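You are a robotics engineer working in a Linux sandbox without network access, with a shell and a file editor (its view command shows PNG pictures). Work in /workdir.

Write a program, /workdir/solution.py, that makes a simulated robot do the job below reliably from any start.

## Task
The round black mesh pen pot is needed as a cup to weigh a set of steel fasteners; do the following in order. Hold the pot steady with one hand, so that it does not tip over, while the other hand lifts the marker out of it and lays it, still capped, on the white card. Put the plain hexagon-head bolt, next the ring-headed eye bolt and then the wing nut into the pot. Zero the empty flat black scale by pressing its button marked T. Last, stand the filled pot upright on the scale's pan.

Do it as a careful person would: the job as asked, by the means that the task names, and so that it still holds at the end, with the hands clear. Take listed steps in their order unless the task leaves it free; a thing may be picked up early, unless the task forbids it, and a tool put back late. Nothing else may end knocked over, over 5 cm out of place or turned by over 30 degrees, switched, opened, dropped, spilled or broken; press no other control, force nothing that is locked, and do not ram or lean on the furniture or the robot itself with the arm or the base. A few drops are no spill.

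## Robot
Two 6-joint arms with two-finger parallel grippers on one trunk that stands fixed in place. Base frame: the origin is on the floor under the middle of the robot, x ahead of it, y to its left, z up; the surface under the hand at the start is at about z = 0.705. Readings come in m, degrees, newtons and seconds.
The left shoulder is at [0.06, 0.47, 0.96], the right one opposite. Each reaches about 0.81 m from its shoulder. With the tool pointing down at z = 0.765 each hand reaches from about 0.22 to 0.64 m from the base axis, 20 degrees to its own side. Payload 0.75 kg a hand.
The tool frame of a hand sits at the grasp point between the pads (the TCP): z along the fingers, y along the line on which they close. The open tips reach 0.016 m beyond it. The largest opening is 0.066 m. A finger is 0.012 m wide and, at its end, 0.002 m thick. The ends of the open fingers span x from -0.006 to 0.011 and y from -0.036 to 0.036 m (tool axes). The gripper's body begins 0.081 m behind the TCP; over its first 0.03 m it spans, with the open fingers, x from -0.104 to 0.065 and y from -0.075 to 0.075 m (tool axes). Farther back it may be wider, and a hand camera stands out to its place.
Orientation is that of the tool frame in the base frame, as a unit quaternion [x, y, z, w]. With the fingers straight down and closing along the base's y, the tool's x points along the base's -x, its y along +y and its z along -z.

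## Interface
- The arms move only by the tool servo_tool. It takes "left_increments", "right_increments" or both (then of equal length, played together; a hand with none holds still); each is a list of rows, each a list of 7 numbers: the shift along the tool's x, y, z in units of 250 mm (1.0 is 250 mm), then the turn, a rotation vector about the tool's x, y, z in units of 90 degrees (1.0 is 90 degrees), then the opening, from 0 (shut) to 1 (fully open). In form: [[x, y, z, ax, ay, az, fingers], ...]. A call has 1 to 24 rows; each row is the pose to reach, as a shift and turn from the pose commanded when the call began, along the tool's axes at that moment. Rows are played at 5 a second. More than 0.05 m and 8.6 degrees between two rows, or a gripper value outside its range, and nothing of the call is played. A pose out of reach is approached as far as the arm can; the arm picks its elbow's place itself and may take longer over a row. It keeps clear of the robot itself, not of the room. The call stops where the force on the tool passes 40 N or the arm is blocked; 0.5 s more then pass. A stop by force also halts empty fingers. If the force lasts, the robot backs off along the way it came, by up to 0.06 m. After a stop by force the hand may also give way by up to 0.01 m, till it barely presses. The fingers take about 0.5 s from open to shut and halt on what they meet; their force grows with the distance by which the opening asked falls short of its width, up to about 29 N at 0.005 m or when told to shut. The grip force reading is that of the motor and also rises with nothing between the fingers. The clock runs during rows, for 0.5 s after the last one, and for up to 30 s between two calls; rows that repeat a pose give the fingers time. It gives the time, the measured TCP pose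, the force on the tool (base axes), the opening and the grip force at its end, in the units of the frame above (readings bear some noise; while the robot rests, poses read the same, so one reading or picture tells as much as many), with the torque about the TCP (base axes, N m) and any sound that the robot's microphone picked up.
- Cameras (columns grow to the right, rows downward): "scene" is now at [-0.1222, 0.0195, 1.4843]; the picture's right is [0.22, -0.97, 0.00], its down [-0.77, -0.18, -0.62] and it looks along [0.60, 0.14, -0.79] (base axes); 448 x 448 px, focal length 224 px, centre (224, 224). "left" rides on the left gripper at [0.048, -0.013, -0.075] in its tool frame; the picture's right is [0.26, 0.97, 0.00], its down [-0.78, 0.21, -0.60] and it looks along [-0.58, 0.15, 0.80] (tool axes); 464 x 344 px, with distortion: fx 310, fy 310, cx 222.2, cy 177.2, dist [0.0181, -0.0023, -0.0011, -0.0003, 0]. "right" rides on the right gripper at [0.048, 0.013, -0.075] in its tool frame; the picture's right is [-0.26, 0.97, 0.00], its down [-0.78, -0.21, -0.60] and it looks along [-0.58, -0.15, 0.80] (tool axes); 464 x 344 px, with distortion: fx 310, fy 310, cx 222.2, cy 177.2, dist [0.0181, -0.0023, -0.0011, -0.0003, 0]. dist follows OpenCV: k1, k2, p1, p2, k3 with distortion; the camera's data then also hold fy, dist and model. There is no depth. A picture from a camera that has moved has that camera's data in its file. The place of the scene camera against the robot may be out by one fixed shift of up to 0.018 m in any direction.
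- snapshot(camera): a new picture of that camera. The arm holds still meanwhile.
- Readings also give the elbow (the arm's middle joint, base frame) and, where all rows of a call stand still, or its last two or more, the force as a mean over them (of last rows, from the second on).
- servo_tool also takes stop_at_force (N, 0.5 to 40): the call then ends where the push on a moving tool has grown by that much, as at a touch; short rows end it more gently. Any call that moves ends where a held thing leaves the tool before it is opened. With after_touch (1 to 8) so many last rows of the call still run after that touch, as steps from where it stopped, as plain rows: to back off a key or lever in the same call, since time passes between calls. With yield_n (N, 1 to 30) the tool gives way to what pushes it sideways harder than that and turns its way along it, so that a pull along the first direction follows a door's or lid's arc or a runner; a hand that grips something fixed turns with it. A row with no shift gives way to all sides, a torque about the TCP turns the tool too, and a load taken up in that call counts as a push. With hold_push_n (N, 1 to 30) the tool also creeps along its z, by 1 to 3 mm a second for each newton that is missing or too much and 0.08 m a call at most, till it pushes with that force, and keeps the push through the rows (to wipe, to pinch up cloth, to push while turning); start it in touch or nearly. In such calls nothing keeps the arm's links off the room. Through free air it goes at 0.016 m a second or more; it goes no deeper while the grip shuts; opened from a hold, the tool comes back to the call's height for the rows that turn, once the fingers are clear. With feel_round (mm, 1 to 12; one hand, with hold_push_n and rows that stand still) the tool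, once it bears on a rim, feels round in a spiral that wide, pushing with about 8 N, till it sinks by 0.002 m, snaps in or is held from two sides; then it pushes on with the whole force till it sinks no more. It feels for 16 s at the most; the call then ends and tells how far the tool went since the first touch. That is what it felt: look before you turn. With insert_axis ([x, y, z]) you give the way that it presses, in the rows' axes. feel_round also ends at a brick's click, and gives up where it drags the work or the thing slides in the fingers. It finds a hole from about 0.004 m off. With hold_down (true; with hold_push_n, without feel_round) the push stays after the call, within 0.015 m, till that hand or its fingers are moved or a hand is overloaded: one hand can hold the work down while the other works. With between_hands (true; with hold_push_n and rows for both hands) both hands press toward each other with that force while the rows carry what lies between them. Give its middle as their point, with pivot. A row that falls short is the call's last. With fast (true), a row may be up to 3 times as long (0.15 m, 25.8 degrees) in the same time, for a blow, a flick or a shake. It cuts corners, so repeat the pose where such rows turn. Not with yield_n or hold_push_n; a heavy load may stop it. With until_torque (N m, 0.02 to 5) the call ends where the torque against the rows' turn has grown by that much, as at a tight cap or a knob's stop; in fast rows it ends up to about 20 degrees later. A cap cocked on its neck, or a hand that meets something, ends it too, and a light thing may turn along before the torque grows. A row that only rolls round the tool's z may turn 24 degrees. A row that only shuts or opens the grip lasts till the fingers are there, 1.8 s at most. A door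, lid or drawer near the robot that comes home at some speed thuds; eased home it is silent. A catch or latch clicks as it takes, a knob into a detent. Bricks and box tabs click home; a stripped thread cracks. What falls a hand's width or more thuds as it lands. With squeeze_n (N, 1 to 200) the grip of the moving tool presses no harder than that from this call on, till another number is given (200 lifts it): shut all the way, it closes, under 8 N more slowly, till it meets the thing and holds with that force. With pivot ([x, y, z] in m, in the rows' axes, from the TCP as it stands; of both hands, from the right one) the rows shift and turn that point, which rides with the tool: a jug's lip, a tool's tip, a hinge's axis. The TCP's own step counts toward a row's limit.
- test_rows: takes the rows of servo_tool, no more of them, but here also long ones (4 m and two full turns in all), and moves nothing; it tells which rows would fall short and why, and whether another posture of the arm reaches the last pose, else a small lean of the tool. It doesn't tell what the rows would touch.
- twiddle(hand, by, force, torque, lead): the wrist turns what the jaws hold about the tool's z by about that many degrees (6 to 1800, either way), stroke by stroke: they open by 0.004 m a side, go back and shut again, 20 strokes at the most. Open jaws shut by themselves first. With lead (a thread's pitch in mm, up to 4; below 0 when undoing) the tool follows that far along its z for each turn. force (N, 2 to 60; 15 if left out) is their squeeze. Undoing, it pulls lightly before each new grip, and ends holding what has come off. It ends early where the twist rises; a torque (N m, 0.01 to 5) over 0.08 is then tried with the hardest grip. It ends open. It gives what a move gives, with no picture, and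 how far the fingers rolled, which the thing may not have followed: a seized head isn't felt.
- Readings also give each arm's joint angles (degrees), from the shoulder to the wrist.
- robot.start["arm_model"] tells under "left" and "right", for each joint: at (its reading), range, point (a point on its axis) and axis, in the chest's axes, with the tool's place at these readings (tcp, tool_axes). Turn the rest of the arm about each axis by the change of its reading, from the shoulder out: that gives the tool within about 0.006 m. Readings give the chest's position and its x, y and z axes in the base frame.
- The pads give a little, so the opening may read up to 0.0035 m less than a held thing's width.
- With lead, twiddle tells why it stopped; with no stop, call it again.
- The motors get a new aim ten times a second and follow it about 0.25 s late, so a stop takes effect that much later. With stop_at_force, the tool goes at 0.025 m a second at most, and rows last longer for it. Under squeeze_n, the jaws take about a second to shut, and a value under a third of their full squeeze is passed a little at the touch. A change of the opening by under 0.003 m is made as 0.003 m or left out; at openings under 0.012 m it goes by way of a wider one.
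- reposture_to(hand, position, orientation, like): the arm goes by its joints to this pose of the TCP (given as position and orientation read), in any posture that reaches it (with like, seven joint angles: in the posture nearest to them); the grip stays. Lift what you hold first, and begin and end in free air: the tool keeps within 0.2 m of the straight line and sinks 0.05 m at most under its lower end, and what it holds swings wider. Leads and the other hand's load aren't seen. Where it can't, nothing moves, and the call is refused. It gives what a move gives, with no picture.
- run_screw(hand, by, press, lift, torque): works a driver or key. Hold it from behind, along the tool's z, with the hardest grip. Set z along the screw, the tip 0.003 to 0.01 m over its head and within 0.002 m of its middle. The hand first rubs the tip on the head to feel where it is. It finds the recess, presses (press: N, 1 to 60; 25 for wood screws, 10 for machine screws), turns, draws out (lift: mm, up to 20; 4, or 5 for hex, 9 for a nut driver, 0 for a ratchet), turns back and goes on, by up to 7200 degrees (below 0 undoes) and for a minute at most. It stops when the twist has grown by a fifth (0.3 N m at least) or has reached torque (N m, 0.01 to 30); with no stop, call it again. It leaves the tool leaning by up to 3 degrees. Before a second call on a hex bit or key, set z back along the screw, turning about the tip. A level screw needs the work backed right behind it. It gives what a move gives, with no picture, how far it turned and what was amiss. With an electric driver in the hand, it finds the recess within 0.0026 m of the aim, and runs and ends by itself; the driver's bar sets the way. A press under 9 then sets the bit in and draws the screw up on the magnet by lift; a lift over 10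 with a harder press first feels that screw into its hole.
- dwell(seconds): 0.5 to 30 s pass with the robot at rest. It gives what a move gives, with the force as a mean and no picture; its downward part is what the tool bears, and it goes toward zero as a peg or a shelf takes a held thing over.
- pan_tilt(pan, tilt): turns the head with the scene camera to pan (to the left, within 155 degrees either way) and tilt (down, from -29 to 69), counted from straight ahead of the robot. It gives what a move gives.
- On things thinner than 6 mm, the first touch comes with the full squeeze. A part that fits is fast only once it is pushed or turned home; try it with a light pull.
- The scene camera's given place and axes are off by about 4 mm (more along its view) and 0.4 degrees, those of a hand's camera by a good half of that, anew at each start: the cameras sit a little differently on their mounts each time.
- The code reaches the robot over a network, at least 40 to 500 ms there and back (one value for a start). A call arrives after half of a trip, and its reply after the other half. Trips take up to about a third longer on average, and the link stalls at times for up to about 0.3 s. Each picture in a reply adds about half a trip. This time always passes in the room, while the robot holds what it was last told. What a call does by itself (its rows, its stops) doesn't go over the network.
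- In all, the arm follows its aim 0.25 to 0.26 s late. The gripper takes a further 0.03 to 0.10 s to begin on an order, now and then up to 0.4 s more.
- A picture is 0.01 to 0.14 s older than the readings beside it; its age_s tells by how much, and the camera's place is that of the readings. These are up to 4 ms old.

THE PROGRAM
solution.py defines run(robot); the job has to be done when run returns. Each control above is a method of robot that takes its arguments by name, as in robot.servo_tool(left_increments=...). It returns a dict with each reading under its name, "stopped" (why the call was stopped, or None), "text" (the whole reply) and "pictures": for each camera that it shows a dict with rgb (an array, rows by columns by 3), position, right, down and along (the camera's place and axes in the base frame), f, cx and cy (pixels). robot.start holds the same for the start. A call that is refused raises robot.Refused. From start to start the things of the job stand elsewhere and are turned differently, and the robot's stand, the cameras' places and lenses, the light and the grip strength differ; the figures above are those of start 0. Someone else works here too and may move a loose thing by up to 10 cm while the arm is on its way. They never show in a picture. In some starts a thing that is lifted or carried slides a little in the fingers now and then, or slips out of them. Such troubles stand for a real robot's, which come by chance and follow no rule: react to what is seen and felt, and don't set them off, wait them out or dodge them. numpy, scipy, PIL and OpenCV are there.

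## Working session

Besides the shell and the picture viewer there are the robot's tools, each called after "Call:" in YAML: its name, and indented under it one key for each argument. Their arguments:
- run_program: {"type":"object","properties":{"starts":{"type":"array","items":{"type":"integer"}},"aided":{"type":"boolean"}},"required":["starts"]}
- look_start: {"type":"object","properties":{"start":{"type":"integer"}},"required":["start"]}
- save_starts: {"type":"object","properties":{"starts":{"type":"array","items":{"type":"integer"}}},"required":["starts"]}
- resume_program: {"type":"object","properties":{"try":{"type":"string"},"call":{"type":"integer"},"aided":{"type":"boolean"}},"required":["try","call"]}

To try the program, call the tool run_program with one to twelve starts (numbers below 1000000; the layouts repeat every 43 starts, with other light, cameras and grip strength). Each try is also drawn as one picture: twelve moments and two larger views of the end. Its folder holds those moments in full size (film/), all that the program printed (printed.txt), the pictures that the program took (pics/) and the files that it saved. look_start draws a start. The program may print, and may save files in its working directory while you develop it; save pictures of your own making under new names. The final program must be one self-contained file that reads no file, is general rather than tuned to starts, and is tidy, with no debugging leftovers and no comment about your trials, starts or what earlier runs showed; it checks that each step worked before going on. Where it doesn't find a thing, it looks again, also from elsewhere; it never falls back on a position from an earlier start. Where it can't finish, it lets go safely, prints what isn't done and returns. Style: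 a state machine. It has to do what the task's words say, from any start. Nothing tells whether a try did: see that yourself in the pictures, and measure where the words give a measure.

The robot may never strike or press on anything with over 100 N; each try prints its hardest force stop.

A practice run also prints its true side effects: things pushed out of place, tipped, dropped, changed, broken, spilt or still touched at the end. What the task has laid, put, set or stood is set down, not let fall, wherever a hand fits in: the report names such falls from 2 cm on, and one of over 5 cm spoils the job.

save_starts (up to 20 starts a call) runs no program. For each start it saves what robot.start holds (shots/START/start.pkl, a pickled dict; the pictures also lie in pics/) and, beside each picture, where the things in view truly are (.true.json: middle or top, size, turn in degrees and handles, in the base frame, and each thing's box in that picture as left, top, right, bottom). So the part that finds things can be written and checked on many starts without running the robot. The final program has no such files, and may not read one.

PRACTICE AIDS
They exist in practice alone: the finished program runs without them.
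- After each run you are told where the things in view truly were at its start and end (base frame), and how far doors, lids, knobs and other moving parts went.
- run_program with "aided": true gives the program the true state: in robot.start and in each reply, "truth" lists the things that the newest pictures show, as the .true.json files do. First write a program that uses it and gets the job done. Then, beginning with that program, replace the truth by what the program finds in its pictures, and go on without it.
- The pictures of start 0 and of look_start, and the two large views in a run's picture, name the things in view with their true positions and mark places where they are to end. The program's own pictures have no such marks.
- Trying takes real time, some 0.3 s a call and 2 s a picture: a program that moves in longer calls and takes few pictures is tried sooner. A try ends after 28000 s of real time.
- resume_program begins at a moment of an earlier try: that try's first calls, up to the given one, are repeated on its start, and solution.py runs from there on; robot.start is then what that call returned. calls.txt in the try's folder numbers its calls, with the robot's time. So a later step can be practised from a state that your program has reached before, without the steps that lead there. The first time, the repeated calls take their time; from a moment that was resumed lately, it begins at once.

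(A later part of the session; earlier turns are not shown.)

```bash
cd /workdir; cat > dev/xlib.py <<'E'
import numpy as np, pickle, cv2
from scipy.spatial.transform import Rotation as Rot
np.set_printoptions(precision=4,suppress=True,linewidth=200)
LOG=[]
SH={'left':np.array([0.06,0.47,0.96]),'right':np.array([0.06,-0.47,0.96])}
SG={'left':np.array([-1,1,1,-1,1,-1.]),'right':np.ones(6)}
L1=np.hypot(0.0595,0.3);A1=np.arctan2(0.0595,0.3);L2=0.3;L3=0.1997
LIM=np.radians([[-175,175],[-104,70],[2,178],[-175,175],[-105,126],[-175,175]])
def Rz(a):c,s=np.cos(a),np.sin(a);return np.array([[c,-s,0],[s,c,0],[0,0,1]])
def Ry(a):c,s=np.cos(a),np.sin(a);return np.array([[c,0,s],[0,1,0],[-s,0,c]])
def Rx(a):c,s=np.cos(a),np.sin(a);return np.array([[1,0,0],[0,c,-s],[0,s,c]])
def fk(h,q):
    R0=Rz(q[0]);e=SH[h]+R0@Ry(q[1]+A1)[:,2]*L1
    R1=R0@Ry(q[1]+q[2]);w=e+R1[:,2]*L2
    R=R1@Rz(q[3])@Ry(q[4])@Rz(q[5])
    return w+R[:,2]*L3,R
def ik(h,p,R):
    w=p-R[:,2]*L3-SH[h];d=np.linalg.norm(w)
    c=(d*d-L1*L1-L2*L2)/(2*L1*L2)
    if abs(c)>1:return None
    b=np.arccos(c);q0=np.arctan2(w[1],w[0])
    u=np.arctan2(np.hypot(w[0],w[1]),w[2])-np.arctan2(L2*np.sin(b),L1+L2*np.cos(b))
    M=(Rz(q0)@Ry(u+b)).T@R
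    return np.array([q0,u-A1,b+A1,np.arctan2(M[1,2],M[0,2]),np.arccos(np.clip(M[2,2],-1,1)),np.arctan2(M[2,1],-M[2,0])])
def frame(z,xhint):
    z=np.array(z,float);z/=np.linalg.norm(z)
    x=np.array(xhint,float);x-=z*(x@z);x/=np.linalg.norm(x)
    return np.array([x,np.cross(z,x),z]).T
def down(yaw,pitch=0,roll=0):
    return Rot.from_euler('z',yaw,degrees=True).as_matrix()@np.diag([-1.,1,-1])@Rot.from_euler('yx',[-pitch,roll],degrees=True).as_matrix()
class X:
    def __init__(s,robot):
        s.r=robot;s.last=robot.start
        s.cmd={h:s.meas(h) for h in('left','right')}
        s.g={h:s.last[h+'_width']/0.066 for h in s.cmd}
        LOG.append(('start',robot.start,None))
    def meas(s,h):
        return np.array(s.last[h+'_position']),Rot.from_quat(s.last[h+'_orientation']).as_matrix()
    def q(s,h):return np.radians(s.last[h+'_joint angles'])[[0,1,3,4,5,6]]*SG[h]
    def play(s,h,poses,g=None,hold=1,say=False,**kw):
        if g is not None:s.g[h]=g
        poses=list(poses)+[poses[-1]]*hold
        while poses:
            part,poses=poses[:24],poses[24:]
            p0,R0=s.cmd[h]
            rows=[[*map(float,R0.T@(p-p0)/0.25),*map(float,Rot.from_matrix(R0.T@R).as_rotvec()/(np.pi/2)),float(min(1,s.g[h]))] for p,R in part]
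            s.last=s.r.servo_tool(**{h+'_increments':rows},**kw);s.cmd[h]=part[-1]
            LOG.append(('go',s.last,dict(s.cmd)))
            odd=[l for l in s.last['text'].split('\n') if not l.startswith(('left_','right_','chest','head','clock','left joints','right joints'))]
            if odd:print('  !',odd)
            if s.last['stopped']:
                print('  STOP',s.last['stopped']);s.cmd[h]=s.meas(h);break
        if say:s.say(h)
        return s.last
    def say(s,h):
        p,R=s.meas(h);p0,R0=s.cmd[h]
        print(h,'at',p,'err',((p-p0)*1e3).round(1),np.degrees(Rot.from_matrix(R@R0.T).as_rotvec()).round(1),'F',s.last[h+'_ft_force'],'w',s.last[h+'_width'],s.last[h+'_gripper_force'],'t',s.last['clock'])
    def line(s,h,p,R,g=None,step=0.03,turn=7,**kw):
        p0,R0=s.cmd[h];p=np.array(p,float);w=Rot.from_matrix(R0.T@R).as_rotvec()
        n=max(1,int(np.ceil(np.linalg.norm(p-p0)/step)),int(np.ceil(np.degrees(np.linalg.norm(w))/turn)))
        return s.play(h,[(p0+(p-p0)*i/n,R0@Rot.from_rotvec(w*i/n).as_matrix()) for i in range(1,n+1)],g,**kw)
    def joint(s,h,q,g=None,step=0.035,turn=7,**kw):
        q0=ik(h,*s.cmd[h]);n=1
        while True:
            P=[fk(h,q0+(q-q0)*i/n) for i in range(n+1)]
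            if all(np.linalg.norm(a[0]-b[0])<step and np.degrees(Rot.from_matrix(a[1].T@b[1]).magnitude())<turn for a,b in zip(P,P[1:])):break
            n+=1
        return s.play(h,P[1:],g,**kw)
    def snap(s,c):
        r=s.r.snapshot(camera=c);LOG.append(('snap',r,dict(s.cmd)));s.truth={t['name']:t for t in r.get('truth',[])};return r
    def save(s):
        pickle.dump(LOG,open('log.pkl','wb'))
E
cat > dev/x2.py <<'E'
def run(robot):
    x=X(robot);rng=np.random.default_rng(1)
    T={t['name']:t for t in robot.start['truth']}
    c=np.array(T['parts scale']['centre'])
    for h,o in(('left','right'),('right','left')):
        sg=1 if o=='left' else -1
        x.joint(o,ik(o,np.array([0.3,0.42*sg,1.05]),down(0,10)))
        n=0
        while n<22:
            p=np.array([rng.uniform(0.25,0.55),c[1]+rng.uniform(-0.25,0.2),rng.uniform(0.9,1.06)])
            if p[1]*sg>0.15:continue
            R=Rot.from_rotvec(np.r_[rng.uniform(-.7,.7,2),0]).as_matrix()@down(rng.uniform(-180,180))
            q=ik(h,p,R)
            if q is None or q[2]<0.5 or not(0.4<q[4]<2.1) or abs(q[3])>1.3 or abs(q[5])>2.6 or q[1]>1.1:continue
            cam=p+R@[0.048,0,-0.075];d=R.T@(c-cam);d/=np.linalg.norm(d)
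            if d@[-0.42,0,0.907]<0.985 or (c-cam)[2]/np.linalg.norm(c-cam)>-0.7:continue
            q0=ik(h,*x.cmd[h])
            if min(fk(h,q0+(q-q0)*t)[0][2] for t in np.linspace(0,1,9))<0.89:continue
            x.joint(h,q,hold=2);x.snap(h);n+=1
    x.save()
E
cat dev/xlib.py dev/x2.py > solution.py
```

```text
(no output)
```

Call:
run_program:
  starts: [9,12]
  aided: true

```text
start 9: the program ran to its end; ended at 272 s after 105 calls; force stops 0; side effects: none; picture: runs/006_start9/film.png
truly, at the start (base frame, m): pen pot middle [0.45, -0.05, 0.754], turned -90.0 degrees; marker middle [0.439, -0.05, 0.768], turned -180.0 degrees; test card middle [0.273, 0.011, 0.706], turned 85.0 degrees; bolt middle [0.295, -0.119, 0.714], turned 72.0 degrees; eye bolt middle [0.399, -0.202, 0.709], turned -25.0 degrees; wing nut middle [0.537, -0.042, 0.715], turned -93.0 degrees; parts scale tare button middle [0.334, 0.125, 0.724], slid to -0.0 (shut 0.0, open 0.002); parts scale pan top [0.438, 0.18, 0.723], turned -90.0 degrees; marker cap middle [0.419, -0.05, 0.816], turned -180.0 degrees; parts scale middle [0.42, 0.18, 0.714], turned -90.0 degrees; scanner power key middle [0.498, -0.311, 0.775], slid to -0.0 (shut 0.0, open 0.002); scanner scan key middle [0.538, -0.311, 0.775], slid to -0.0 (shut 0.0, open 0.002)
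truly, at the end (base frame, m): pen pot middle [0.45, -0.05, 0.754], turned -90.0 degrees; marker middle [0.439, -0.05, 0.768], turned -180.0 degrees; test card middle [0.273, 0.011, 0.706], turned 85.0 degrees; bolt middle [0.295, -0.119, 0.714], turned 72.0 degrees; eye bolt middle [0.399, -0.202, 0.709], turned -25.0 degrees; parts scale tare button middle [0.334, 0.125, 0.724], slid to -0.0 (shut 0.0, open 0.002); parts scale pan top [0.438, 0.18, 0.723], turned -90.0 degrees; marker cap middle [0.419, -0.05, 0.816], turned -180.0 degrees; parts scale middle [0.42, 0.18, 0.714], turned -90.0 degrees
truly, parts that move: parts scale tare button slides from 0 (shut) to 2 (open) mm: -0 at the start, -0 to -0 on the way, -0 at the end; scanner power key slides from 0 (shut) to 2 (open) mm: -0 at the start, -0 to -0 on the way, -0 at the end; scanner scan key slides from 0 (shut) to 2 (open) mm: -0 at the start, -0 to -0 on the way, -0 at the end; laptop space key slides from 0 (shut) to 2 (open) mm: -0 at the start, -0 to -0 on the way, -0 at the end; laptop enter key slides from 0 (shut) to 2 (open) mm: -0 at the start, -0 to -0 on the way, -0 at the end; laptop lid turns from 0 (shut) to 110 (open) degrees: 110.2 at the start, 110.2 to 110.2 on the way, 110.2 at the end; battery latch turns from 0 (shut) to 90 (open) degrees: 0 at the start, 0 to 0 on the way, 0 at the end

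start 12: the program ran to its end; ended at 266 s after 107 calls; force stops 0; side effects: none; picture: runs/006_start12/film.png
truly, at the start (base frame, m): pen pot middle [0.45, -0.15, 0.754], turned -90.0 degrees; marker middle [0.439, -0.15, 0.768], turned -180.0 degrees; test card middle [0.245, 0.005, 0.706], turned 76.0 degrees; eye bolt middle [0.437, -0.262, 0.709], turned 30.0 degrees; wing nut middle [0.604, -0.107, 0.715], turned -21.0 degrees; parts scale tare button middle [0.334, 0.025, 0.724], slid to -0.0 (shut 0.0, open 0.002); parts scale pan top [0.438, 0.08, 0.723], turned -90.0 degrees; marker cap middle [0.419, -0.15, 0.816], turned -180.0 degrees; parts scale middle [0.42, 0.08, 0.714], turned -90.0 degrees; scanner power key middle [0.498, -0.411, 0.775], slid to -0.0 (shut 0.0, open 0.002); scanner scan key middle [0.538, -0.411, 0.775], slid to -0.0 (shut 0.0, open 0.002)
truly, at the end (base frame, m): pen pot middle [0.45, -0.15, 0.754], turned -90.0 degrees; test card middle [0.245, 0.005, 0.706], turned 76.0 degrees; eye bolt middle [0.437, -0.262, 0.709], turned 30.0 degrees; parts scale tare button middle [0.334, 0.025, 0.724], slid to -0.0 (shut 0.0, open 0.002); parts scale pan top [0.438, 0.08, 0.723], turned -90.0 degrees; parts scale middle [0.42, 0.08, 0.714], turned -90.0 degrees
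truly, parts that move: parts scale tare button slides from 0 (shut) to 2 (open) mm: -0 at the start, -0 to -0 on the way, -0 at the end; scanner power key slides from 0 (shut) to 2 (open) mm: -0 at the start, -0 to -0 on the way, -0 at the end; scanner scan key slides from 0 (shut) to 2 (open) mm: -0 at the start, -0 to -0 on the way, -0 at the end; laptop space key slides from 0 (shut) to 2 (open) mm: -0 at the start, -0 to -0 on the way, -0 at the end; laptop enter key slides from 0 (shut) to 2 (open) mm: -0 at the start, -0 to -0 on the way, -0 at the end; laptop lid turns from 0 (shut) to 110 (open) degrees: 110.2 at the start, 110.2 to 110.2 on the way, 110.2 at the end; laptop escape key slides from 0 (shut) to 2 (open) mm: -0 at the start, -0 to -0 on the way, -0 at the end
```

```bash
cd /workdir; head -c 600 runs/006_start9/printed.txt; cat > dev/vis.py <<'E'
import numpy as np,cv2,pickle
from scipy.spatial.transform import Rotation as Rot
def camR(p):return Rot.from_matrix(np.array([p['right'],p['down'],p['along']]).T).as_matrix()
def proj(p,P,pose=None):
    t,R=pose if pose is not None else (p['position'],camR(p))
    Q=(P-t)@R;z=np.maximum(Q[...,2],1e-3);x=Q[...,0]/z;y=Q[...,1]/z
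    k1,k2,p1,p2,_=p.get('dist',np.zeros(5));r2=np.minimum(x*x+y*y,4);s=1+k1*r2+k2*r2*r2
    xd=x*s+2*p1*x*y+p2*(r2+2*x*x);yd=y*s+p1*(r2+2*y*y)+2*p2*x*y
    return np.stack([p['f']*xd+p['cx'],p.get('fy',p['f'])*yd+p['cy']],-1)
def ortho(p,z,c,half,res,pose=None):
    xs=c[0]-np.arange(-half,half,res); ys=c[1]-np.arange(-half,half,res)
    X,Y=np.meshgrid(xs,ys,indexing='ij')
    uv=proj(p,np.stack([X,Y,np.full_like(X,z)],-1),pose).astype('f4')
    return cv2.remap(p['rgb'][:,:,::-1],uv[...,0],uv[...,1],cv2.INTER_CUBIC)
def snaps(f):
    L=pickle.load(open(f,'rb'));out=[];last=L[0][1];prev=None
    for t,r,c in L:
        if t=='snap':
            h=list(r['pictures'])[0];out.append((h,r['pictures'][h],last,{t['name']:t for t in r.get('truth',[])},c,prev))
        else:prev=last;last=r
    return out
E
python3 - <<'E'
import sys;sys.path.insert(0,'dev')
from vis import *
S=snaps('runs/006_start9/log.pkl')
ims=[((ortho(S[i][1],0.723,(0.42,0.18),0.15,0.0008)/255.)**.55*255).astype('uint8') for i in (0,1,2,3,4,5,24,25)]
cv2.imwrite('dev/s.png',np.vstack([np.hstack(ims[:4]),np.hstack(ims[4:])]))
E
```

```text
(no output)
```

View /workdir/dev/s.png

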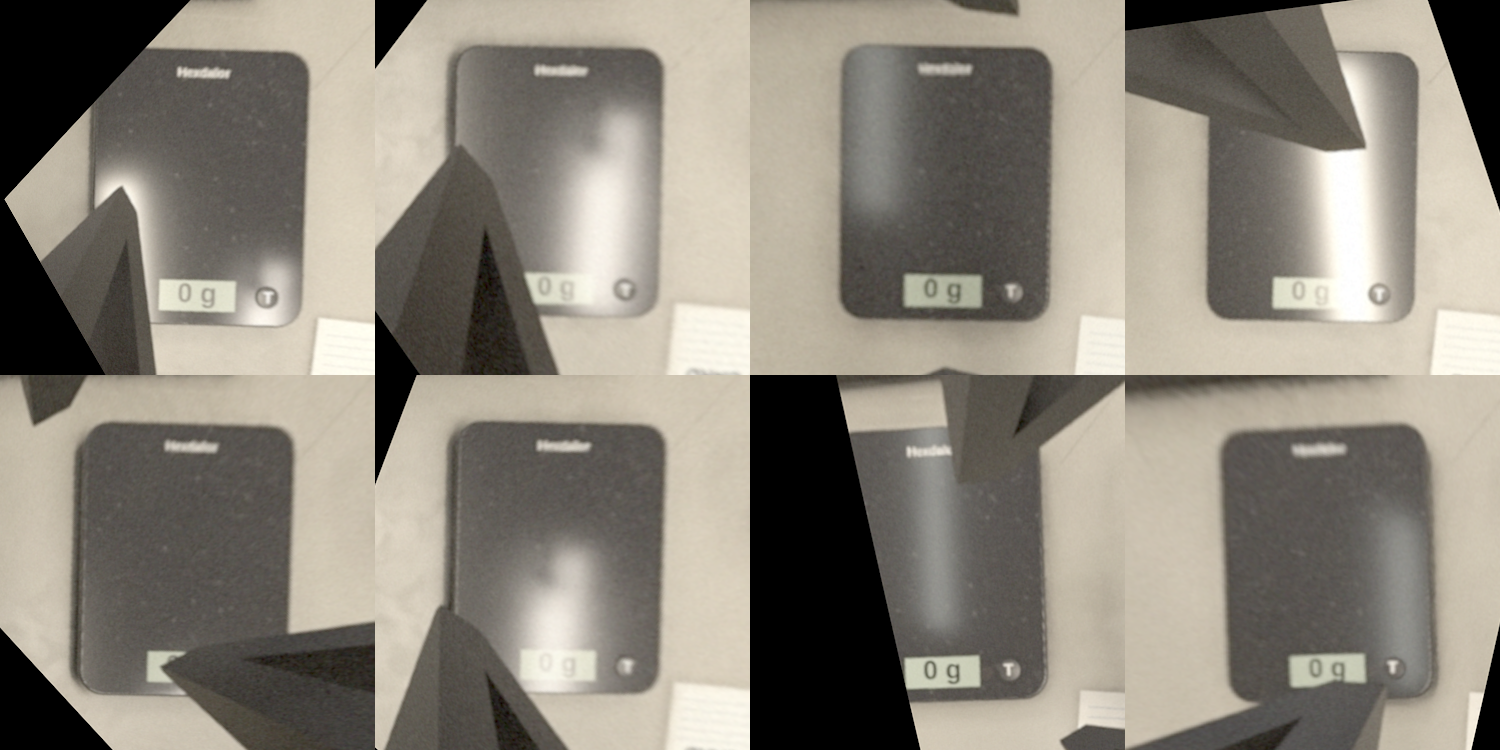

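```bash
cd /workdir; cat >> dev/vis.py <<'E'
from scipy.ndimage import map_coordinates
# finger sections: z, x0, x1, y inner, y outer
FING=np.array([[0.016,-0.0045,0.0075,0.0,0.002],[-0.012,-0.014,0.013,0.001,0.012],[-0.032,-0.022,0.016,0.002,0.021],[-0.052,-0.030,0.021,0.003,0.026],[-0.062,-0.034,0.031,0.004,0.027],[-0.075,-0.036,0.034,0.004,0.027]])
def finger_mask(p,tp,tR,w,grow=4):
    m=np.zeros(p['rgb'].shape[:2],'uint8')
    for s in(-1,1):
        for a,b in zip(FING,FING[1:]):
            P=np.array([[x,s*(y+w/2),r[0]] for r in(a,b) for x in r[1:3] for y in r[3:5]])
            Q=(P@tR.T+tp-p['position'])@camR(p)
            uv=Q[:,:2]/np.maximum(Q[:,2:],0.004)*p['f']+[p['cx'],p['cy']]
            cv2.fillConvexPoly(m,cv2.convexHull(np.round(uv).astype('i4')),1)
    return cv2.dilate(m,np.ones((2*grow+1,)*2,'uint8')) if grow else m
def tool(r,h):return np.array(r[h+'_position']),Rot.from_quat(r[h+'_orientation']).as_matrix()
E
python3 - <<'E'
import sys;sys.path.insert(0,'dev')
from vis import *
S=snaps('runs/005_start0/log.pkl')
ims=[]
for h,p,r,T,c,_ in S:
    if h=='scene':continue
    m=finger_mask(p,*tool(r,h),r[h+'_width'],0)
    im=((p['rgb'][:,:,::-1]/255.)**.5*255).astype('uint8').copy()
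    cv2.drawContours(im,cv2.findContours(m,cv2.RETR_LIST,cv2.CHAIN_APPROX_NONE)[0],-1,(0,0,255),1)
    ims.append(im)
cv2.imwrite('dev/s.png',np.vstack([np.hstack([ims[i] for i in (4,6,7)]),np.hstack([ims[i] for i in (8,13,15)])]))
E
```

```text
(no output)
```

View /workdir/dev/s.png

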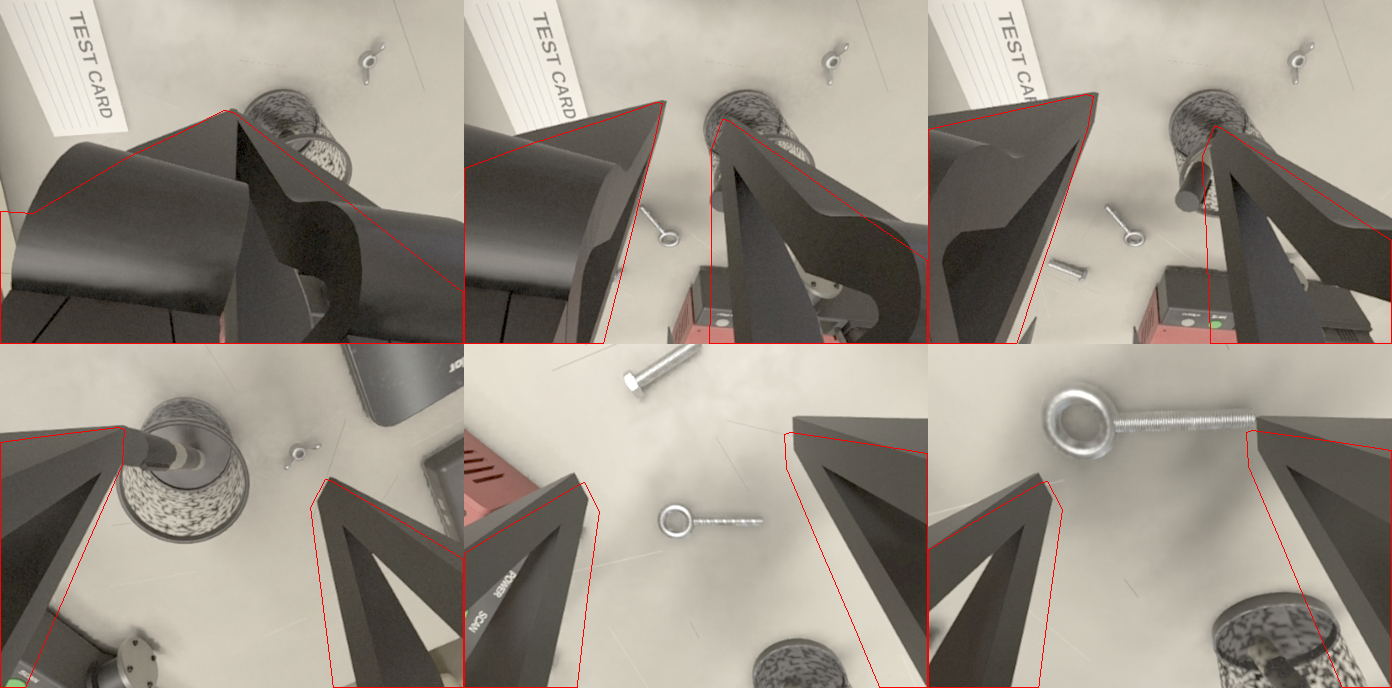

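```bash
cd /workdir; sed -i 's/\[\[0.016,-0.0045,0.0075,0.0,0.002\].*/[[0.016,-0.0035,0.0085,0.0,0.002],[-0.012,-0.014,0.014,0.002,0.012],[-0.032,-0.022,0.018,0.003,0.021],[-0.048,-0.028,0.023,0.004,0.026],[-0.060,-0.034,0.034,0.005,0.028],[-0.075,-0.036,0.036,0.005,0.028]])/; s/s\*(y+w\/2)/s*(y+w\/2*1.05)/' dev/vis.py
cat > dev/cal.py <<'E'
import sys;sys.path.insert(0,'dev')
from vis import *
from xlib import *
from scipy.optimize import least_squares
np.set_printoptions(precision=2,suppress=True,linewidth=200)
def rect(c,yaw,a,b,z,r=0,step=0.006):
    P=[];N=[]
    for s in(-1,1):
        for t in np.arange(-b+r+step/2,b-r,step):P.append([s*a,t]);N.append([s,0])
        for t in np.arange(-a+r+step/2,a-r,step):P.append([t,s*b]);N.append([0,s])
    R=Rz(yaw);P=np.c_[P,np.full(len(P),z)]@R.T+[c[0],c[1],0];return P,np.c_[N,np.zeros(len(N))]@R.T
def model(T,cam):
    out=[]
    s=T['parts scale'];yaw=np.radians(s['yaw']+90);c=np.array(s['centre'])
    P,N=rect(c,yaw,0.11,0.085,0.723,0.02);k=((cam-P)*N).sum(1)<0.0
    out.append((P[k],N[k],1,0))
    P,N=rect(c+Rz(yaw)@[-0.086,0,0],yaw,0.013,0.031,0.723,0.002,0.004);out.append((P,N,-1,1))
    s=T['test card'];P,N=rect(s['centre'],np.radians(s['yaw']),0.0635,0.038,0.707,0.003);out.append((P,N,-1,2))
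    s=T['pen pot'];a=np.linspace(0,2*np.pi,40,endpoint=False);N=np.c_[np.cos(a),np.sin(a),0*a];P=N*0.04+[*s['centre'][:2],0.802]
    d=cam-P;k=(d*N).sum(1)<-0.3*np.linalg.norm(d[:,:2],axis=1);out.append((P[k],N[k],1,3))
    return np.vstack([o[0] for o in out]),np.vstack([o[1] for o in out]),np.concatenate([[o[2]]*len(o[0]) for o in out]),np.concatenate([[o[3]]*len(o[0]) for o in out])
def normals(p,P,N,pose):
    uv=proj(p,P,pose);t=proj(p,P+1e-3*np.cross([0,0,1],N),pose)-uv;o=proj(p,P+1e-3*N,pose)-uv
    n=np.c_[t[:,1],-t[:,0]];n/=np.linalg.norm(n,axis=1)[:,None]+1e-12;return uv,n*np.sign((n*o).sum(1))[:,None]
def track(p,mask,T):
    g=cv2.GaussianBlur(np.sqrt(p['rgb'].astype('f4').mean(2)/255),(0,0),0.8)
    gx=cv2.Sobel(g,-1,1,0)/8*(1-mask);gy=cv2.Sobel(g,-1,0,1)/8*(1-mask)
    t0,R0=p['position'],camR(p);P,N,pol,kind=model(T,t0)
    G=[np.pad(cv2.GaussianBlur(a,(0,0),1.2),((60,60),(60,60))) for a in(gx,gy)]
    best=(-1,)
    sh=np.stack(np.meshgrid(np.arange(-40,41,2),np.arange(-40,41,2)),-1).reshape(-1,2)
    for roll in np.radians(np.arange(-6,6.1,1.5)):
        pose=(t0,R0@Rz(roll));uv,n=normals(p,P,N,pose);k=(uv>-15).all(1)&(uv<[479,359]).all(1)
        I=(np.round(uv[k]).astype(int)[None]+sh[:,None]+60);n2=n[k]*pol[k,None]
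        sc=np.clip(G[0][I[...,1],I[...,0]]*n2[:,0]+G[1][I[...,1],I[...,0]]*n2[:,1],-0.005,0.012).sum(1)
        if sc.max()>best[0]:best=(sc.max(),roll,sh[sc.argmax()],uv[k].mean(0))
    _,roll,d,m=best
    a=np.r_[(m-[p['cx'],p['cy']])/310,1];b=np.r_[(m+d-[p['cx'],p['cy']])/310,1]
    w=np.cross(b/np.linalg.norm(b),a/np.linalg.norm(a))
    pose=(t0,R0@Rz(roll)@Rot.from_rotvec(w).as_matrix())
    for rng in(8,5,3,3):
        uv,n=normals(p,P,N,pose);s=np.arange(-rng,rng+.1,0.25)
        X=uv[:,None]+s[None,:,None]*n[:,None]
        f=lambda im,cv=0:map_coordinates(im,[X[...,1],X[...,0]],order=1,cval=cv)
        pr=(f(gx)*n[:,:1]+f(gy)*n[:,1:])*pol[:,None];j=pr.argmax(1)
        ok=(pr.max(1)>0.006)&(j>0)&(j<len(s)-1)&(f(mask,1).max(1)==0)
        U=uv+s[j][:,None]*n
        def mk(x):return(t0+x[:3],R0@Rot.from_rotvec(x[3:]).as_matrix())
        r=least_squares(lambda x:np.r_[((proj(p,P[ok],mk(x))-U[ok])*n[ok]).sum(1),x[:3]/0.01,x[3:]/0.05],np.r_[pose[0]-t0,Rot.from_matrix(R0.T@pose[1]).as_rotvec()],loss='cauchy',f_scale=0.7,x_scale=0.01)
        pose=mk(r.x)
    e=r.fun[:-6];good=np.abs(e)<1.5
    return dict(P=P[ok][good],U=U[ok][good],n=n[ok][good],kind=kind[ok][good],N=N[ok][good],pose=pose,frac=good.mean(),rms=e[good].std())
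if __name__=='__main__':
  for run in sys.argv[1:]:
    S=snaps(run+'/log.pkl');T={t['name']:t for t in pickle.load(open(run+'/log.pkl','rb'))[0][1]['truth']}
    D=[]
    for h,p,r,_,c,prev in S:
        m=finger_mask(p,*tool(r,h),r[h+'_width'],16)
        o=track(p,m,T);o.update(h=h,p={k:v for k,v in p.items() if k!='rgb'},q=np.radians(r[h+'_joint angles'])[[0,1,3,4,5,6]]*SG[h],qc=ik(h,*c[h]),qp=np.radians(prev[h+'_joint angles'])[[0,1,3,4,5,6]]*SG[h],F=r[h+'_ft_force'],M=r[h+'_moment']);D.append(o)
    print([(len(o['P']),round(float(o['frac']),2),round(float(o['rms']),2)) for o in D])
    pickle.dump(D,open(run+'/edges.pkl','wb'))
E
python3 dev/cal.py runs/006_start9 runs/006_start12
cat > dev/cal2.py <<'E'
from cal import *
for run in sys.argv[1:]:
  D0=pickle.load(open(run+'/edges.pkl','rb'))
  for h in('left','right'):
    D=[o for o in D0 if o['h']==h and len(o['P'])>50 and o['frac']>0.7]
    def pose(o,dq,m=np.zeros(6)):
        p0,R0=fk(h,o['q']);p1,R1=fk(h,o['q']+dq)
        return p1+R1@(R0.T@(o['p']['position']-p0)+m[:3]),R1@Rot.from_rotvec(m[3:]).as_matrix()@R0.T@camR(o['p'])
    def res(o,ps):return((proj(o['p'],o['P'],ps)-o['U'])*o['n']).sum(1)
    r=least_squares(lambda x:np.concatenate([res(o,pose(o,x)) for o in D]),np.zeros(6),x_scale=.01)
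    print(run,h,len(D),'none',np.concatenate([res(o,pose(o,np.zeros(6))) for o in D]).std().round(2),'offsets',np.degrees(r.x),'rms',r.fun.std().round(2))
    r=least_squares(lambda x:np.concatenate([res(o,pose(o,x[:6],x[6:])) for o in D]+[x[6:9]/0.002*5,x[9:]/0.004*5]),np.zeros(12),x_scale=.01)
    print('   with mount',np.degrees(r.x[:6]),r.x[6:9]*1e3,np.degrees(r.x[9:]),'rms',r.fun[:-6].std().round(2))
    X=r.x;E=[]
    for o in D:
        r=least_squares(lambda x:np.r_[res(o,pose(o,X[:6]+x,X[6:])),x/0.01],np.zeros(6),x_scale=.01);E.append(np.degrees(r.x))
        o['dq']=np.degrees(r.x+X[:6])
    E=np.array(E);print('   per-picture sd',E.std(0))
    Q=np.degrees([o['qc']-o['q'] for o in D]);print('   cmd-read mean',Q.mean(0),'sd',Q.std(0),'corr',np.array([np.corrcoef(E[:,j],Q[:,j])[0,1] for j in range(6)]))
    pickle.dump(D,open(run+f'/dq_{h}.pkl','wb'))
E
python3 dev/cal2.py runs/006_start9 runs/006_start12
```

```text
[(148, 1.0, 0.4), (158, 0.99, 0.26), (128, 1.0, 0.34), (146, 0.99, 0.4), (68, 1.0, 0.35), (168, 1.0, 0.41), (60, 1.0, 0.31), (119, 0.98, 0.5), (98, 1.0, 0.37), (81, 1.0, 0.25), (135, 1.0, 0.38), (66, 1.0, 0.2), (111, 0.96, 0.66), (86, 1.0, 0.21), (124, 0.99, 0.46), (115, 1.0, 0.34), (166, 1.0, 0.53), (48, 1.0, 0.18), (73, 1.0, 0.29), (129, 0.98, 0.38), (164, 0.99, 0.44), (165, 0.95, 0.45), (81, 1.0, 0.31), (98, 0.99, 0.54), (74, 1.0, 0.29), (62, 1.0, 0.19), (92, 1.0, 0.51), (103, 1.0, 0.33), (61, 1.0, 0.18), (112, 1.0, 0.42), (131, 1.0, 0.35), (82, 1.0, 0.37), (90, 1.0, 0.34), (111, 1.0, 0.29), (137, 1.0, 0.29), (128, 1.0, 0.26), (114, 1.0, 0.31), (70, 1.0, 0.38), (153, 1.0, 0.35), (114, 1.0, 0.52), (100, 1.0, 0.45), (71, 1.0, 0.23), (129, 1.0, 0.55), (90, 1.0, 0.37)]
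[(148, 1.0, 0.41), (120, 1.0, 0.28), (122, 1.0, 0.3), (165, 1.0, 0.43), (96, 1.0, 0.36), (160, 1.0, 0.48), (74, 1.0, 0.32), (97, 1.0, 0.27), (133, 1.0, 0.43), (95, 1.0, 0.27), (167, 0.99, 0.42), (115, 1.0, 0.34), (146, 0.94, 0.57), (150, 0.98, 0.46), (56, 1.0, 0.25), (84, 1.0, 0.27), (93, 1.0, 0.37), (73, 1.0, 0.36), (120, 0.98, 0.38), (50, 1.0, 0.29), (92, 1.0, 0.42), (163, 1.0, 0.44), (103, 1.0, 0.44), (80, 1.0, 0.3), (70, 1.0, 0.23), (144, 1.0, 0.34), (181, 1.0, 0.39), (117, 1.0, 0.45), (97, 1.0, 0.29), (147, 1.0, 0.39), (110, 1.0, 0.34), (129, 1.0, 0.35), (145, 1.0, 0.44), (66, 1.0, 0.24), (112, 1.0, 0.5), (89, 1.0, 0.35), (87, 0.99, 0.45), (62, 0.97, 0.27), (121, 1.0, 0.35), (120, 0.98, 0.45), (83, 1.0, 0.27), (96, 1.0, 0.4), (135, 1.0, 0.51), (114, 1.0, 0.28)]
runs/006_start9 left 21 none 3.44 offsets [ 0.88 -0.67  0.49 -0.88  0.35  0.34] rms 0.92
   with mount [ 0.85 -0.84  0.57 -0.83  0.37 -0.09] [-0.96 -2.1   0.17] [-0.09  0.14  0.02] rms 0.74
   per-picture sd [0.27 0.32 0.28 0.22 0.25 0.26]
   cmd-read mean [-0.17 -0.35 -0.02  0.47 -0.05 -0.33] sd [0.21 0.82 0.36 0.3  0.27 0.37] corr [-0.44  0.03  0.13 -0.24  0.05 -0.45]
runs/006_start9 right 22 none 5.89 offsets [-0.15 -0.72  0.68  1.   -0.69  1.63] rms 1.21
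   with mount [-0.15 -0.15  0.    0.97 -0.4   1.43] [-0.89  0.07 -0.89] [ 0.11 -0.15 -0.  ] rms 0.69
   per-picture sd [0.16 0.18 0.38 0.24 0.55 0.32]
   cmd-read mean [-0.03 -0.85  0.17  0.09 -0.3  -0.05] sd [0.12 1.04 0.71 0.34 0.37 0.4 ] corr [ 0.45 -0.13 -0.12 -0.09 -0.3  -0.45]
runs/006_start12 left 21 none 13.46 offsets [ 1.81 -1.05  0.88 -4.37  0.02  1.13] rms 1.19
   with mount [ 1.87 -0.54  0.43 -4.42  0.15  1.72] [ 2.45  0.67 -2.02] [-0.22 -0.25 -0.01] rms 0.77
   per-picture sd [0.28 0.29 0.16 0.29 0.25 0.38]
   cmd-read mean [-0.12 -0.19  0.02  0.33 -0.17 -0.23] sd [0.21 0.99 0.52 0.36 0.24 0.44] corr [-0.49  0.39  0.29 -0.2   0.02 -0.1 ]
runs/006_start12 right 22 none 2.22 offsets [-0.11 -0.2   0.28  0.49 -0.27 -0.77] rms 0.84
   with mount [-0.13 -0.19  0.22  0.55 -0.22 -1.17] [ 0.19 -2.17  1.26] [-0.16 -0.16  0.02] rms 0.65
   per-picture sd [0.17 0.24 0.46 0.24 0.39 0.33]
   cmd-read mean [-0.12 -0.73  0.08  0.3  -0.12 -0.15] sd [0.15 1.09 0.59 0.21 0.35 0.36] corr [ 0.17  0.03 -0.05 -0.21 -0.21 -0.5 ]
```

```bash
cd /workdir; cat > dev/fr.py <<'E'
from cal import *
for run in sys.argv[1:]:
  L=pickle.load(open(run+'/log.pkl','rb'))
  D0=pickle.load(open(run+'/edges.pkl','rb'))
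  for h in('left','right'):
    D=[o for o in D0 if o['h']==h]
    q=np.array([o['q'] for o in D]);qc=np.array([o['qc'] for o in D]);qp=np.array([o['qp'] for o in D])
    e=np.degrees(qc-q);dq=np.degrees(qc-qp);out=[]
    for j in range(6):
        k=np.abs(dq[:,j])>2
        A=np.c_[np.ones(len(q)),np.sign(dq[:,j])][k];x=np.linalg.lstsq(A,e[k,j],rcond=None)[0]
        out.append(f'{x[0]:.2f}+{x[1]:.2f}s({(A@x-e[k,j]).std():.2f})')
    print(run,h,' '.join(out))
E
python3 dev/fr.py runs/006_start9 runs/006_start12
cat > dev/x3.py <<'E'
OFF={'left':np.radians([0.85,-0.84,0.57,-0.83,0.37,-0.09]),'right':np.radians([-0.15,-0.15,0,0.97,-0.4,1.43])}
def rd(h,p,R):
    q=ik(h,np.array(p,float),R);assert q is not None,(h,p);return fk(h,q-OFF[h])
def true(x,h):return fk(h,x.q(h)+OFF[h])
def settle(x,h,p,R,n=4,g=None,step=0.02,**kw):
    pr,Rr=rd(h,p,R);x.line(h,pr,Rr,g,step=step,**kw);qd=ik(h,pr,Rr)
    for i in range(n):
        e=(x.meas(h)[0]-pr)*1e3;print('    ',h,'err',e.round(1))
        if np.abs(e).max()<1.5:break
        x.line(h,*fk(h,ik(h,*x.cmd[h])+qd-x.q(h)))
def jgo(x,h,p,R,g=None):x.joint(h,ik(h,*rd(h,p,R)),g)
def grip(x,h,w,**kw):x.play(h,[x.cmd[h]],w/0.066,hold=3,say=True,**kw)
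def show(x,h,*names):
    x.snap(h)
    for n in names:
        t=x.truth.get(n);print('   ',n,t and {k:t[k] for k in('centre','yaw','tilt','foot_top_z','now') if k in t})
def run(robot):
    x=X(robot);A=np.array;up=A([0,0,1.])
    pot=A([0.45,-0.05,0.803])
    # left pinches the wall
    az=np.radians(40);n=A([np.cos(az),np.sin(az),0]);t=np.cross(up,n)
    z=-(t*np.sin(0.7)+up*np.cos(0.7));R=frame(z,t);tip=pot+n*0.038-up*0.018-t*0.008;P=tip-z*0.016
    jgo(x,'right',[0.3,-0.25,0.95],down(45,10))
    jgo(x,'left',P+up*0.08,R,0.4);show(x,'left')
    settle(x,'left',P+up*0.04,R);settle(x,'left',P,R);grip(x,'left',0);show(x,'left','pen pot','marker')
    # marker
    u=A([-0.407,0,0.9135]);G=A([0.419,-0.05,0.816])+u*0.008
    z=-A([np.cos(0.6)*np.cos(-1.9),np.cos(0.6)*np.sin(-1.9),np.sin(0.6)]);R=frame(z,-u);print('alpha',np.degrees(np.arccos(-z@u)))
    P=G-z*0.008
    jgo(x,'right',P-z*0.09+up*0.02,R,0.7);show(x,'right');settle(x,'right',P-z*0.04,R);show(x,'right');settle(x,'right',P,R);show(x,'right');grip(x,'right',0)
    show(x,'scene','pen pot','marker','marker cap')
    ut=R.T@u;gt=R.T@(G-P)
    x.line('right',*rd('right',P+u*0.135,R),step=0.015,say=True);show(x,'right','pen pot','marker','marker cap');show(x,'scene')
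    yaw=np.radians(85+180);u2=A([np.cos(yaw),np.sin(yaw),0]);y2=np.cross(up,u2)
    for s in(1,-1):
        R2=np.c_[u2,s*y2,np.cross(u2,s*y2)]@np.c_[ut,[0,1,0],np.cross(ut,[0,1,0])].T
        if R2[2,2]<0:break
    P2=A([0.273,0.011,0.718])+u2*0.054-R2@gt
    jgo(x,'right',P2+up*0.15,R2);settle(x,'right',P2+up*0.03,R2);show(x,'right','marker','marker cap');settle(x,'right',P2,R2,step=0.008);show(x,'right','marker','marker cap')
    grip(x,'right',0.04);show(x,'right','marker','marker cap');x.line('right',*rd('right',P2+up*0.15,R2));show(x,'right','marker','marker cap')
    grip(x,'left',0.025);p,R=x.cmd['left'];x.line('left',p+up*0.1,R);jgo(x,'left',[0.35,0.25,0.95],down(-40,0))
    for name,c,yaw,zt,dep in[('bolt',[0.295,-0.119],72,0.707,0.0),('eye bolt',[0.399,-0.202],-25,0.706,-0.02),('wing nut',[0.537,-0.042],87,0.707,0.03)]:
        R=down(yaw,0 if name!='wing nut' else 0,0 if name!='wing nut' else -20)
        if name=='wing nut':R=frame([0.05,0.45,-1],[-np.cos(np.radians(yaw)),-np.sin(np.radians(yaw)),0])
        P=A([*c,zt])-R[:,2]*0.016
        jgo(x,'right',P+up*0.16,R,0.45);settle(x,'right',P+up*0.03,R);show(x,'right',name);settle(x,'right',P,R,step=0.008);show(x,'right',name);grip(x,'right',0)
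        x.line('right',*rd('right',P+up*0.17,R),say=True);show(x,'right',name)
        R=down(45,5);P=pot+up*(0.016-dep)
        jgo(x,'right',pot+up*0.07,R);settle(x,'right',P,R,step=0.01);show(x,'right',name,'pen pot')
        grip(x,'right',x.last['right_width']+0.008);x.line('right',*rd('right',pot+up*0.08,R));grip(x,'right',0.06);show(x,'right',name,'pen pot')
    jgo(x,'right',[0.3,-0.25,0.95],down(45,10))
    R=down(-45,0);P=A([0.334,0.125,0.726+0.016])
    jgo(x,'left',P+up*0.1,R,0);settle(x,'left',P+up*0.012,R);show(x,'left')
    for i in range(8):
        p,Rc=x.cmd['left'];x.line('left',p-up*0.003,Rc,say=True)
    show(x,'left','parts scale tare button');x.line('left',p+up*0.15,Rc,1);show(x,'left')
    az=np.radians(40);n=A([np.cos(az),np.sin(az),0]);t=np.cross(up,n)
    z=-(t*np.sin(0.5)+up*np.cos(0.5));R=frame(z,t);tip=pot+n*0.038-up*0.022-t*0.008;P=tip-z*0.016
    jgo(x,'left',P+up*0.08,R,0.4);settle(x,'left',P,R);grip(x,'left',0);show(x,'left','pen pot')
    x.line('left',*rd('left',P+up*0.05,R),step=0.01,say=True);show(x,'left','pen pot')
    P=P+A([0.438,0.18,0.803+0.018])-pot
    settle(x,'left',P+up*0.025,R);show(x,'left','pen pot');settle(x,'left',P,R,step=0.005);show(x,'left','pen pot')
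    grip(x,'left',0.025);p,R=x.cmd['left'];x.line('left',p+up*0.1,R);jgo(x,'left',[0.25,0.2,0.95],down(0,-10),1);show(x,'left','pen pot')
    x.save()
E
cat dev/xlib.py dev/x3.py > solution.py
```

```text
runs/006_start9 left -0.19+0.10s(0.19) -0.27+0.80s(0.32) -0.00+0.17s(0.37) 0.39+-0.01s(0.23) -0.08+0.11s(0.25) -0.31+0.22s(0.30)
runs/006_start9 right -0.02+0.10s(0.08) -0.87+1.05s(0.44) 0.19+0.18s(0.76) 0.07+0.13s(0.32) -0.26+0.13s(0.39) -0.02+0.17s(0.38)
runs/006_start12 left -0.03+0.06s(0.18) -0.15+0.94s(0.41) 0.03+0.42s(0.33) 0.30+-0.08s(0.36) -0.21+0.21s(0.17) -0.18+0.14s(0.37)
runs/006_start12 right -0.14+0.11s(0.11) -0.69+1.07s(0.33) 0.07+0.24s(0.57) 0.31+0.08s(0.20) -0.14+0.17s(0.35) -0.12+0.31s(0.18)
```

Call:
run_program:
  starts: [9]
  aided: true

```text
start 9: the program ran to its end; ended at 256 s after 146 calls; force stops 2, the hardest at 40 N; side effects: none; picture: runs/007_start9/film.png
truly, at the start (base frame, m): pen pot middle [0.45, -0.05, 0.754], turned -90.0 degrees; marker middle [0.439, -0.05, 0.768], turned -180.0 degrees; test card middle [0.273, 0.011, 0.706], turned 85.0 degrees; bolt middle [0.295, -0.119, 0.714], turned 72.0 degrees; eye bolt middle [0.399, -0.202, 0.709], turned -25.0 degrees; wing nut middle [0.537, -0.042, 0.715], turned -93.0 degrees; parts scale tare button middle [0.334, 0.125, 0.724], slid to -0.0 (shut 0.0, open 0.002); parts scale pan top [0.438, 0.18, 0.723], turned -90.0 degrees; marker cap middle [0.419, -0.05, 0.816], turned -180.0 degrees; parts scale middle [0.42, 0.18, 0.714], turned -90.0 degrees; scanner power key middle [0.498, -0.311, 0.775], slid to -0.0 (shut 0.0, open 0.002); scanner scan key middle [0.538, -0.311, 0.775], slid to -0.0 (shut 0.0, open 0.002)
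truly, at the end (base frame, m): pen pot middle [0.436, 0.182, 0.772], turned -89.0 degrees; marker middle [0.427, 0.191, 0.784], turned -108.0 degrees; test card middle [0.273, 0.011, 0.706], turned 85.0 degrees; bolt middle [0.442, 0.178, 0.735], turned 17.0 degrees; eye bolt middle [0.446, 0.179, 0.757], turned 74.0 degrees; wing nut middle [0.537, -0.042, 0.715], turned -92.0 degrees; parts scale tare button middle [0.334, 0.125, 0.724], slid to -0.0 (shut 0.0, open 0.002); marker cap middle [0.405, 0.182, 0.83], turned -108.0 degrees; scanner power key middle [0.498, -0.311, 0.775], slid to -0.0 (shut 0.0, open 0.002); parts scale middle [0.42, 0.18, 0.714], turned -90.0 degrees; red scanner panel middle [0.62, -0.351, 0.755], turned -90.0 degrees; battery latch middle [0.705, -0.306, 0.811], turned to 0.0 degrees (shut 0.0, open 90.0)
truly, parts that move: parts scale tare button slides from 0 (shut) to 2 (open) mm: -0 at the start, -0 to 2.1 on the way, -0 at the end; scanner power key slides from 0 (shut) to 2 (open) mm: -0 at the start, -0 to -0 on the way, -0 at the end; scanner scan key slides from 0 (shut) to 2 (open) mm: -0 at the start, -0 to -0 on the way, -0 at the end; battery latch turns from 0 (shut) to 90 (open) degrees: 0 at the start, 0 to 0 on the way, 0 at the end; laptop enter key slides from 0 (shut) to 2 (open) mm: -0 at the start, -0 to -0 on the way, -0 at the end; laptop space key slides from 0 (shut) to 2 (open) mm: -0 at the start, -0 to -0 on the way, -0 at the end; laptop power key slides from 0 (shut) to 2 (open) mm: -0 at the start, -0 to -0 on the way, -0 at the end
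TOP stopped in row 2 (left hand): the force on the tool passed its limit at 40 N (the readings are from after the stop); the commanded pose is now the measured one
left at [0.3318 0.1198 0.7406] err [0. 0. 0.] [0. 0. 0.] F [-2.8, 4.1, 0.8] w 0.0004 1.0 t 208.5
    parts scale tare button {'centre': [0.334, 0.125, 0.722], 'now': 0.0017}
  ! ['stops so far: 2, the hardest at 40 N']
  ! ['stops so far: 2, the hardest at 40 N']
  ! ['stops so far: 2, the hardest at 40 N']
     left err [ 0.7 -0.4  8.7]
  ! ['stops so far: 2, the hardest at 40 N']
     left err [-1.2  1.  -2.7]
  ! ['stops so far: 2, the hardest at 40 N']
     left err [-0.4  0.3 -3.1]
  ! ['stops so far: 2, the hardest at 40 N']
     left err [-0.1  0.8 -3. ]
  ! ['stops so far: 2, the hardest at 40 N']
  ! ['stops so far: 2, the hardest at 40 N']
left at [ 0.4753 -0.0313  0.7884] err [-1.9  2.2 -3.2] [ 0.6  0.6 -0.1] F [-1.0, 0.7, 1.0] w 0.0061 32.9 t 224.9
    pen pot {'centre': [0.448, -0.046, 0.754], 'yaw': -90.0, 'tilt': 1, 'foot_top_z': [0.705, 0.804]}
  ! ['stops so far: 2, the hardest at 40 N']
left at [ 0.4696 -0.0236  0.8065] err [ -5.2   8.7 -33.4] [2.4 1.9 0.1] F [1.4, -1.3, -11.0] w 0.0061 32.8 t 228.0
    pen pot {'centre': [0.441, -0.037, 0.773], 'yaw': -90.0, 'tilt': 3, 'foot_top_z': [0.722, 0.825]}
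  ! ['stops so far: 2, the hardest at 40 N']
     left err [ -5.7   0.7 -16.7]
  ! ['stops so far: 2, the hardest at 40 N']
     left err [-0.1  1.4 -1.6]
  ! ['stops so far: 2, the hardest at 40 N']
     left err [-0.   1.9 -0.7]
  ! ['stops so far: 2, the hardest at 40 N']
     left err [0.5 0.3 0.8]
    pen pot {'centre': [0.437, 0.182, 0.803], 'yaw': -89.0, 'tilt': 1, 'foot_top_z': [0.753, 0.853]}
  ! ['stops so far: 2, the hardest at 40 N']
     left err [ 0.2 -1.7  4.9]
  ! ['stops so far: 2, the hardest at 40 N']
     left err [-1.6  0.3 -2.3]
  ! ['stops so far: 2, the hardest at 40 N']
     left err [-1.  -0.2 -2. ]
  ! ['stops so far: 2, the hardest at 40 N']
     left err [-0.3  1.  -2. ]
  ! ['stops so far: 2, the hardest at 40 N']
    pen pot {'centre': [0.436, 0.183, 0.775], 'yaw': -89.0, 'tilt': 2, 'foot_top_z': [0.724, 0.826]}
  ! ['stops so far: 2, the hardest at 40 N']
left at [0.466  0.1997 0.8068] err [-2.5  0.8 -3.1] [ 0.   0.5 -0.5] F [-2.0, 1.6, -1.0] w 0.0251 0.0 t 249.8
  ! ['stops so far: 2, the hardest at 40 N']
  ! ['stops so far: 2, the hardest at 40 N']
    pen pot {'centre': [0.436, 0.182, 0.772], 'yaw': -89.0, 'tilt': 0, 'foot_top_z': [0.723, 0.821]}
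```

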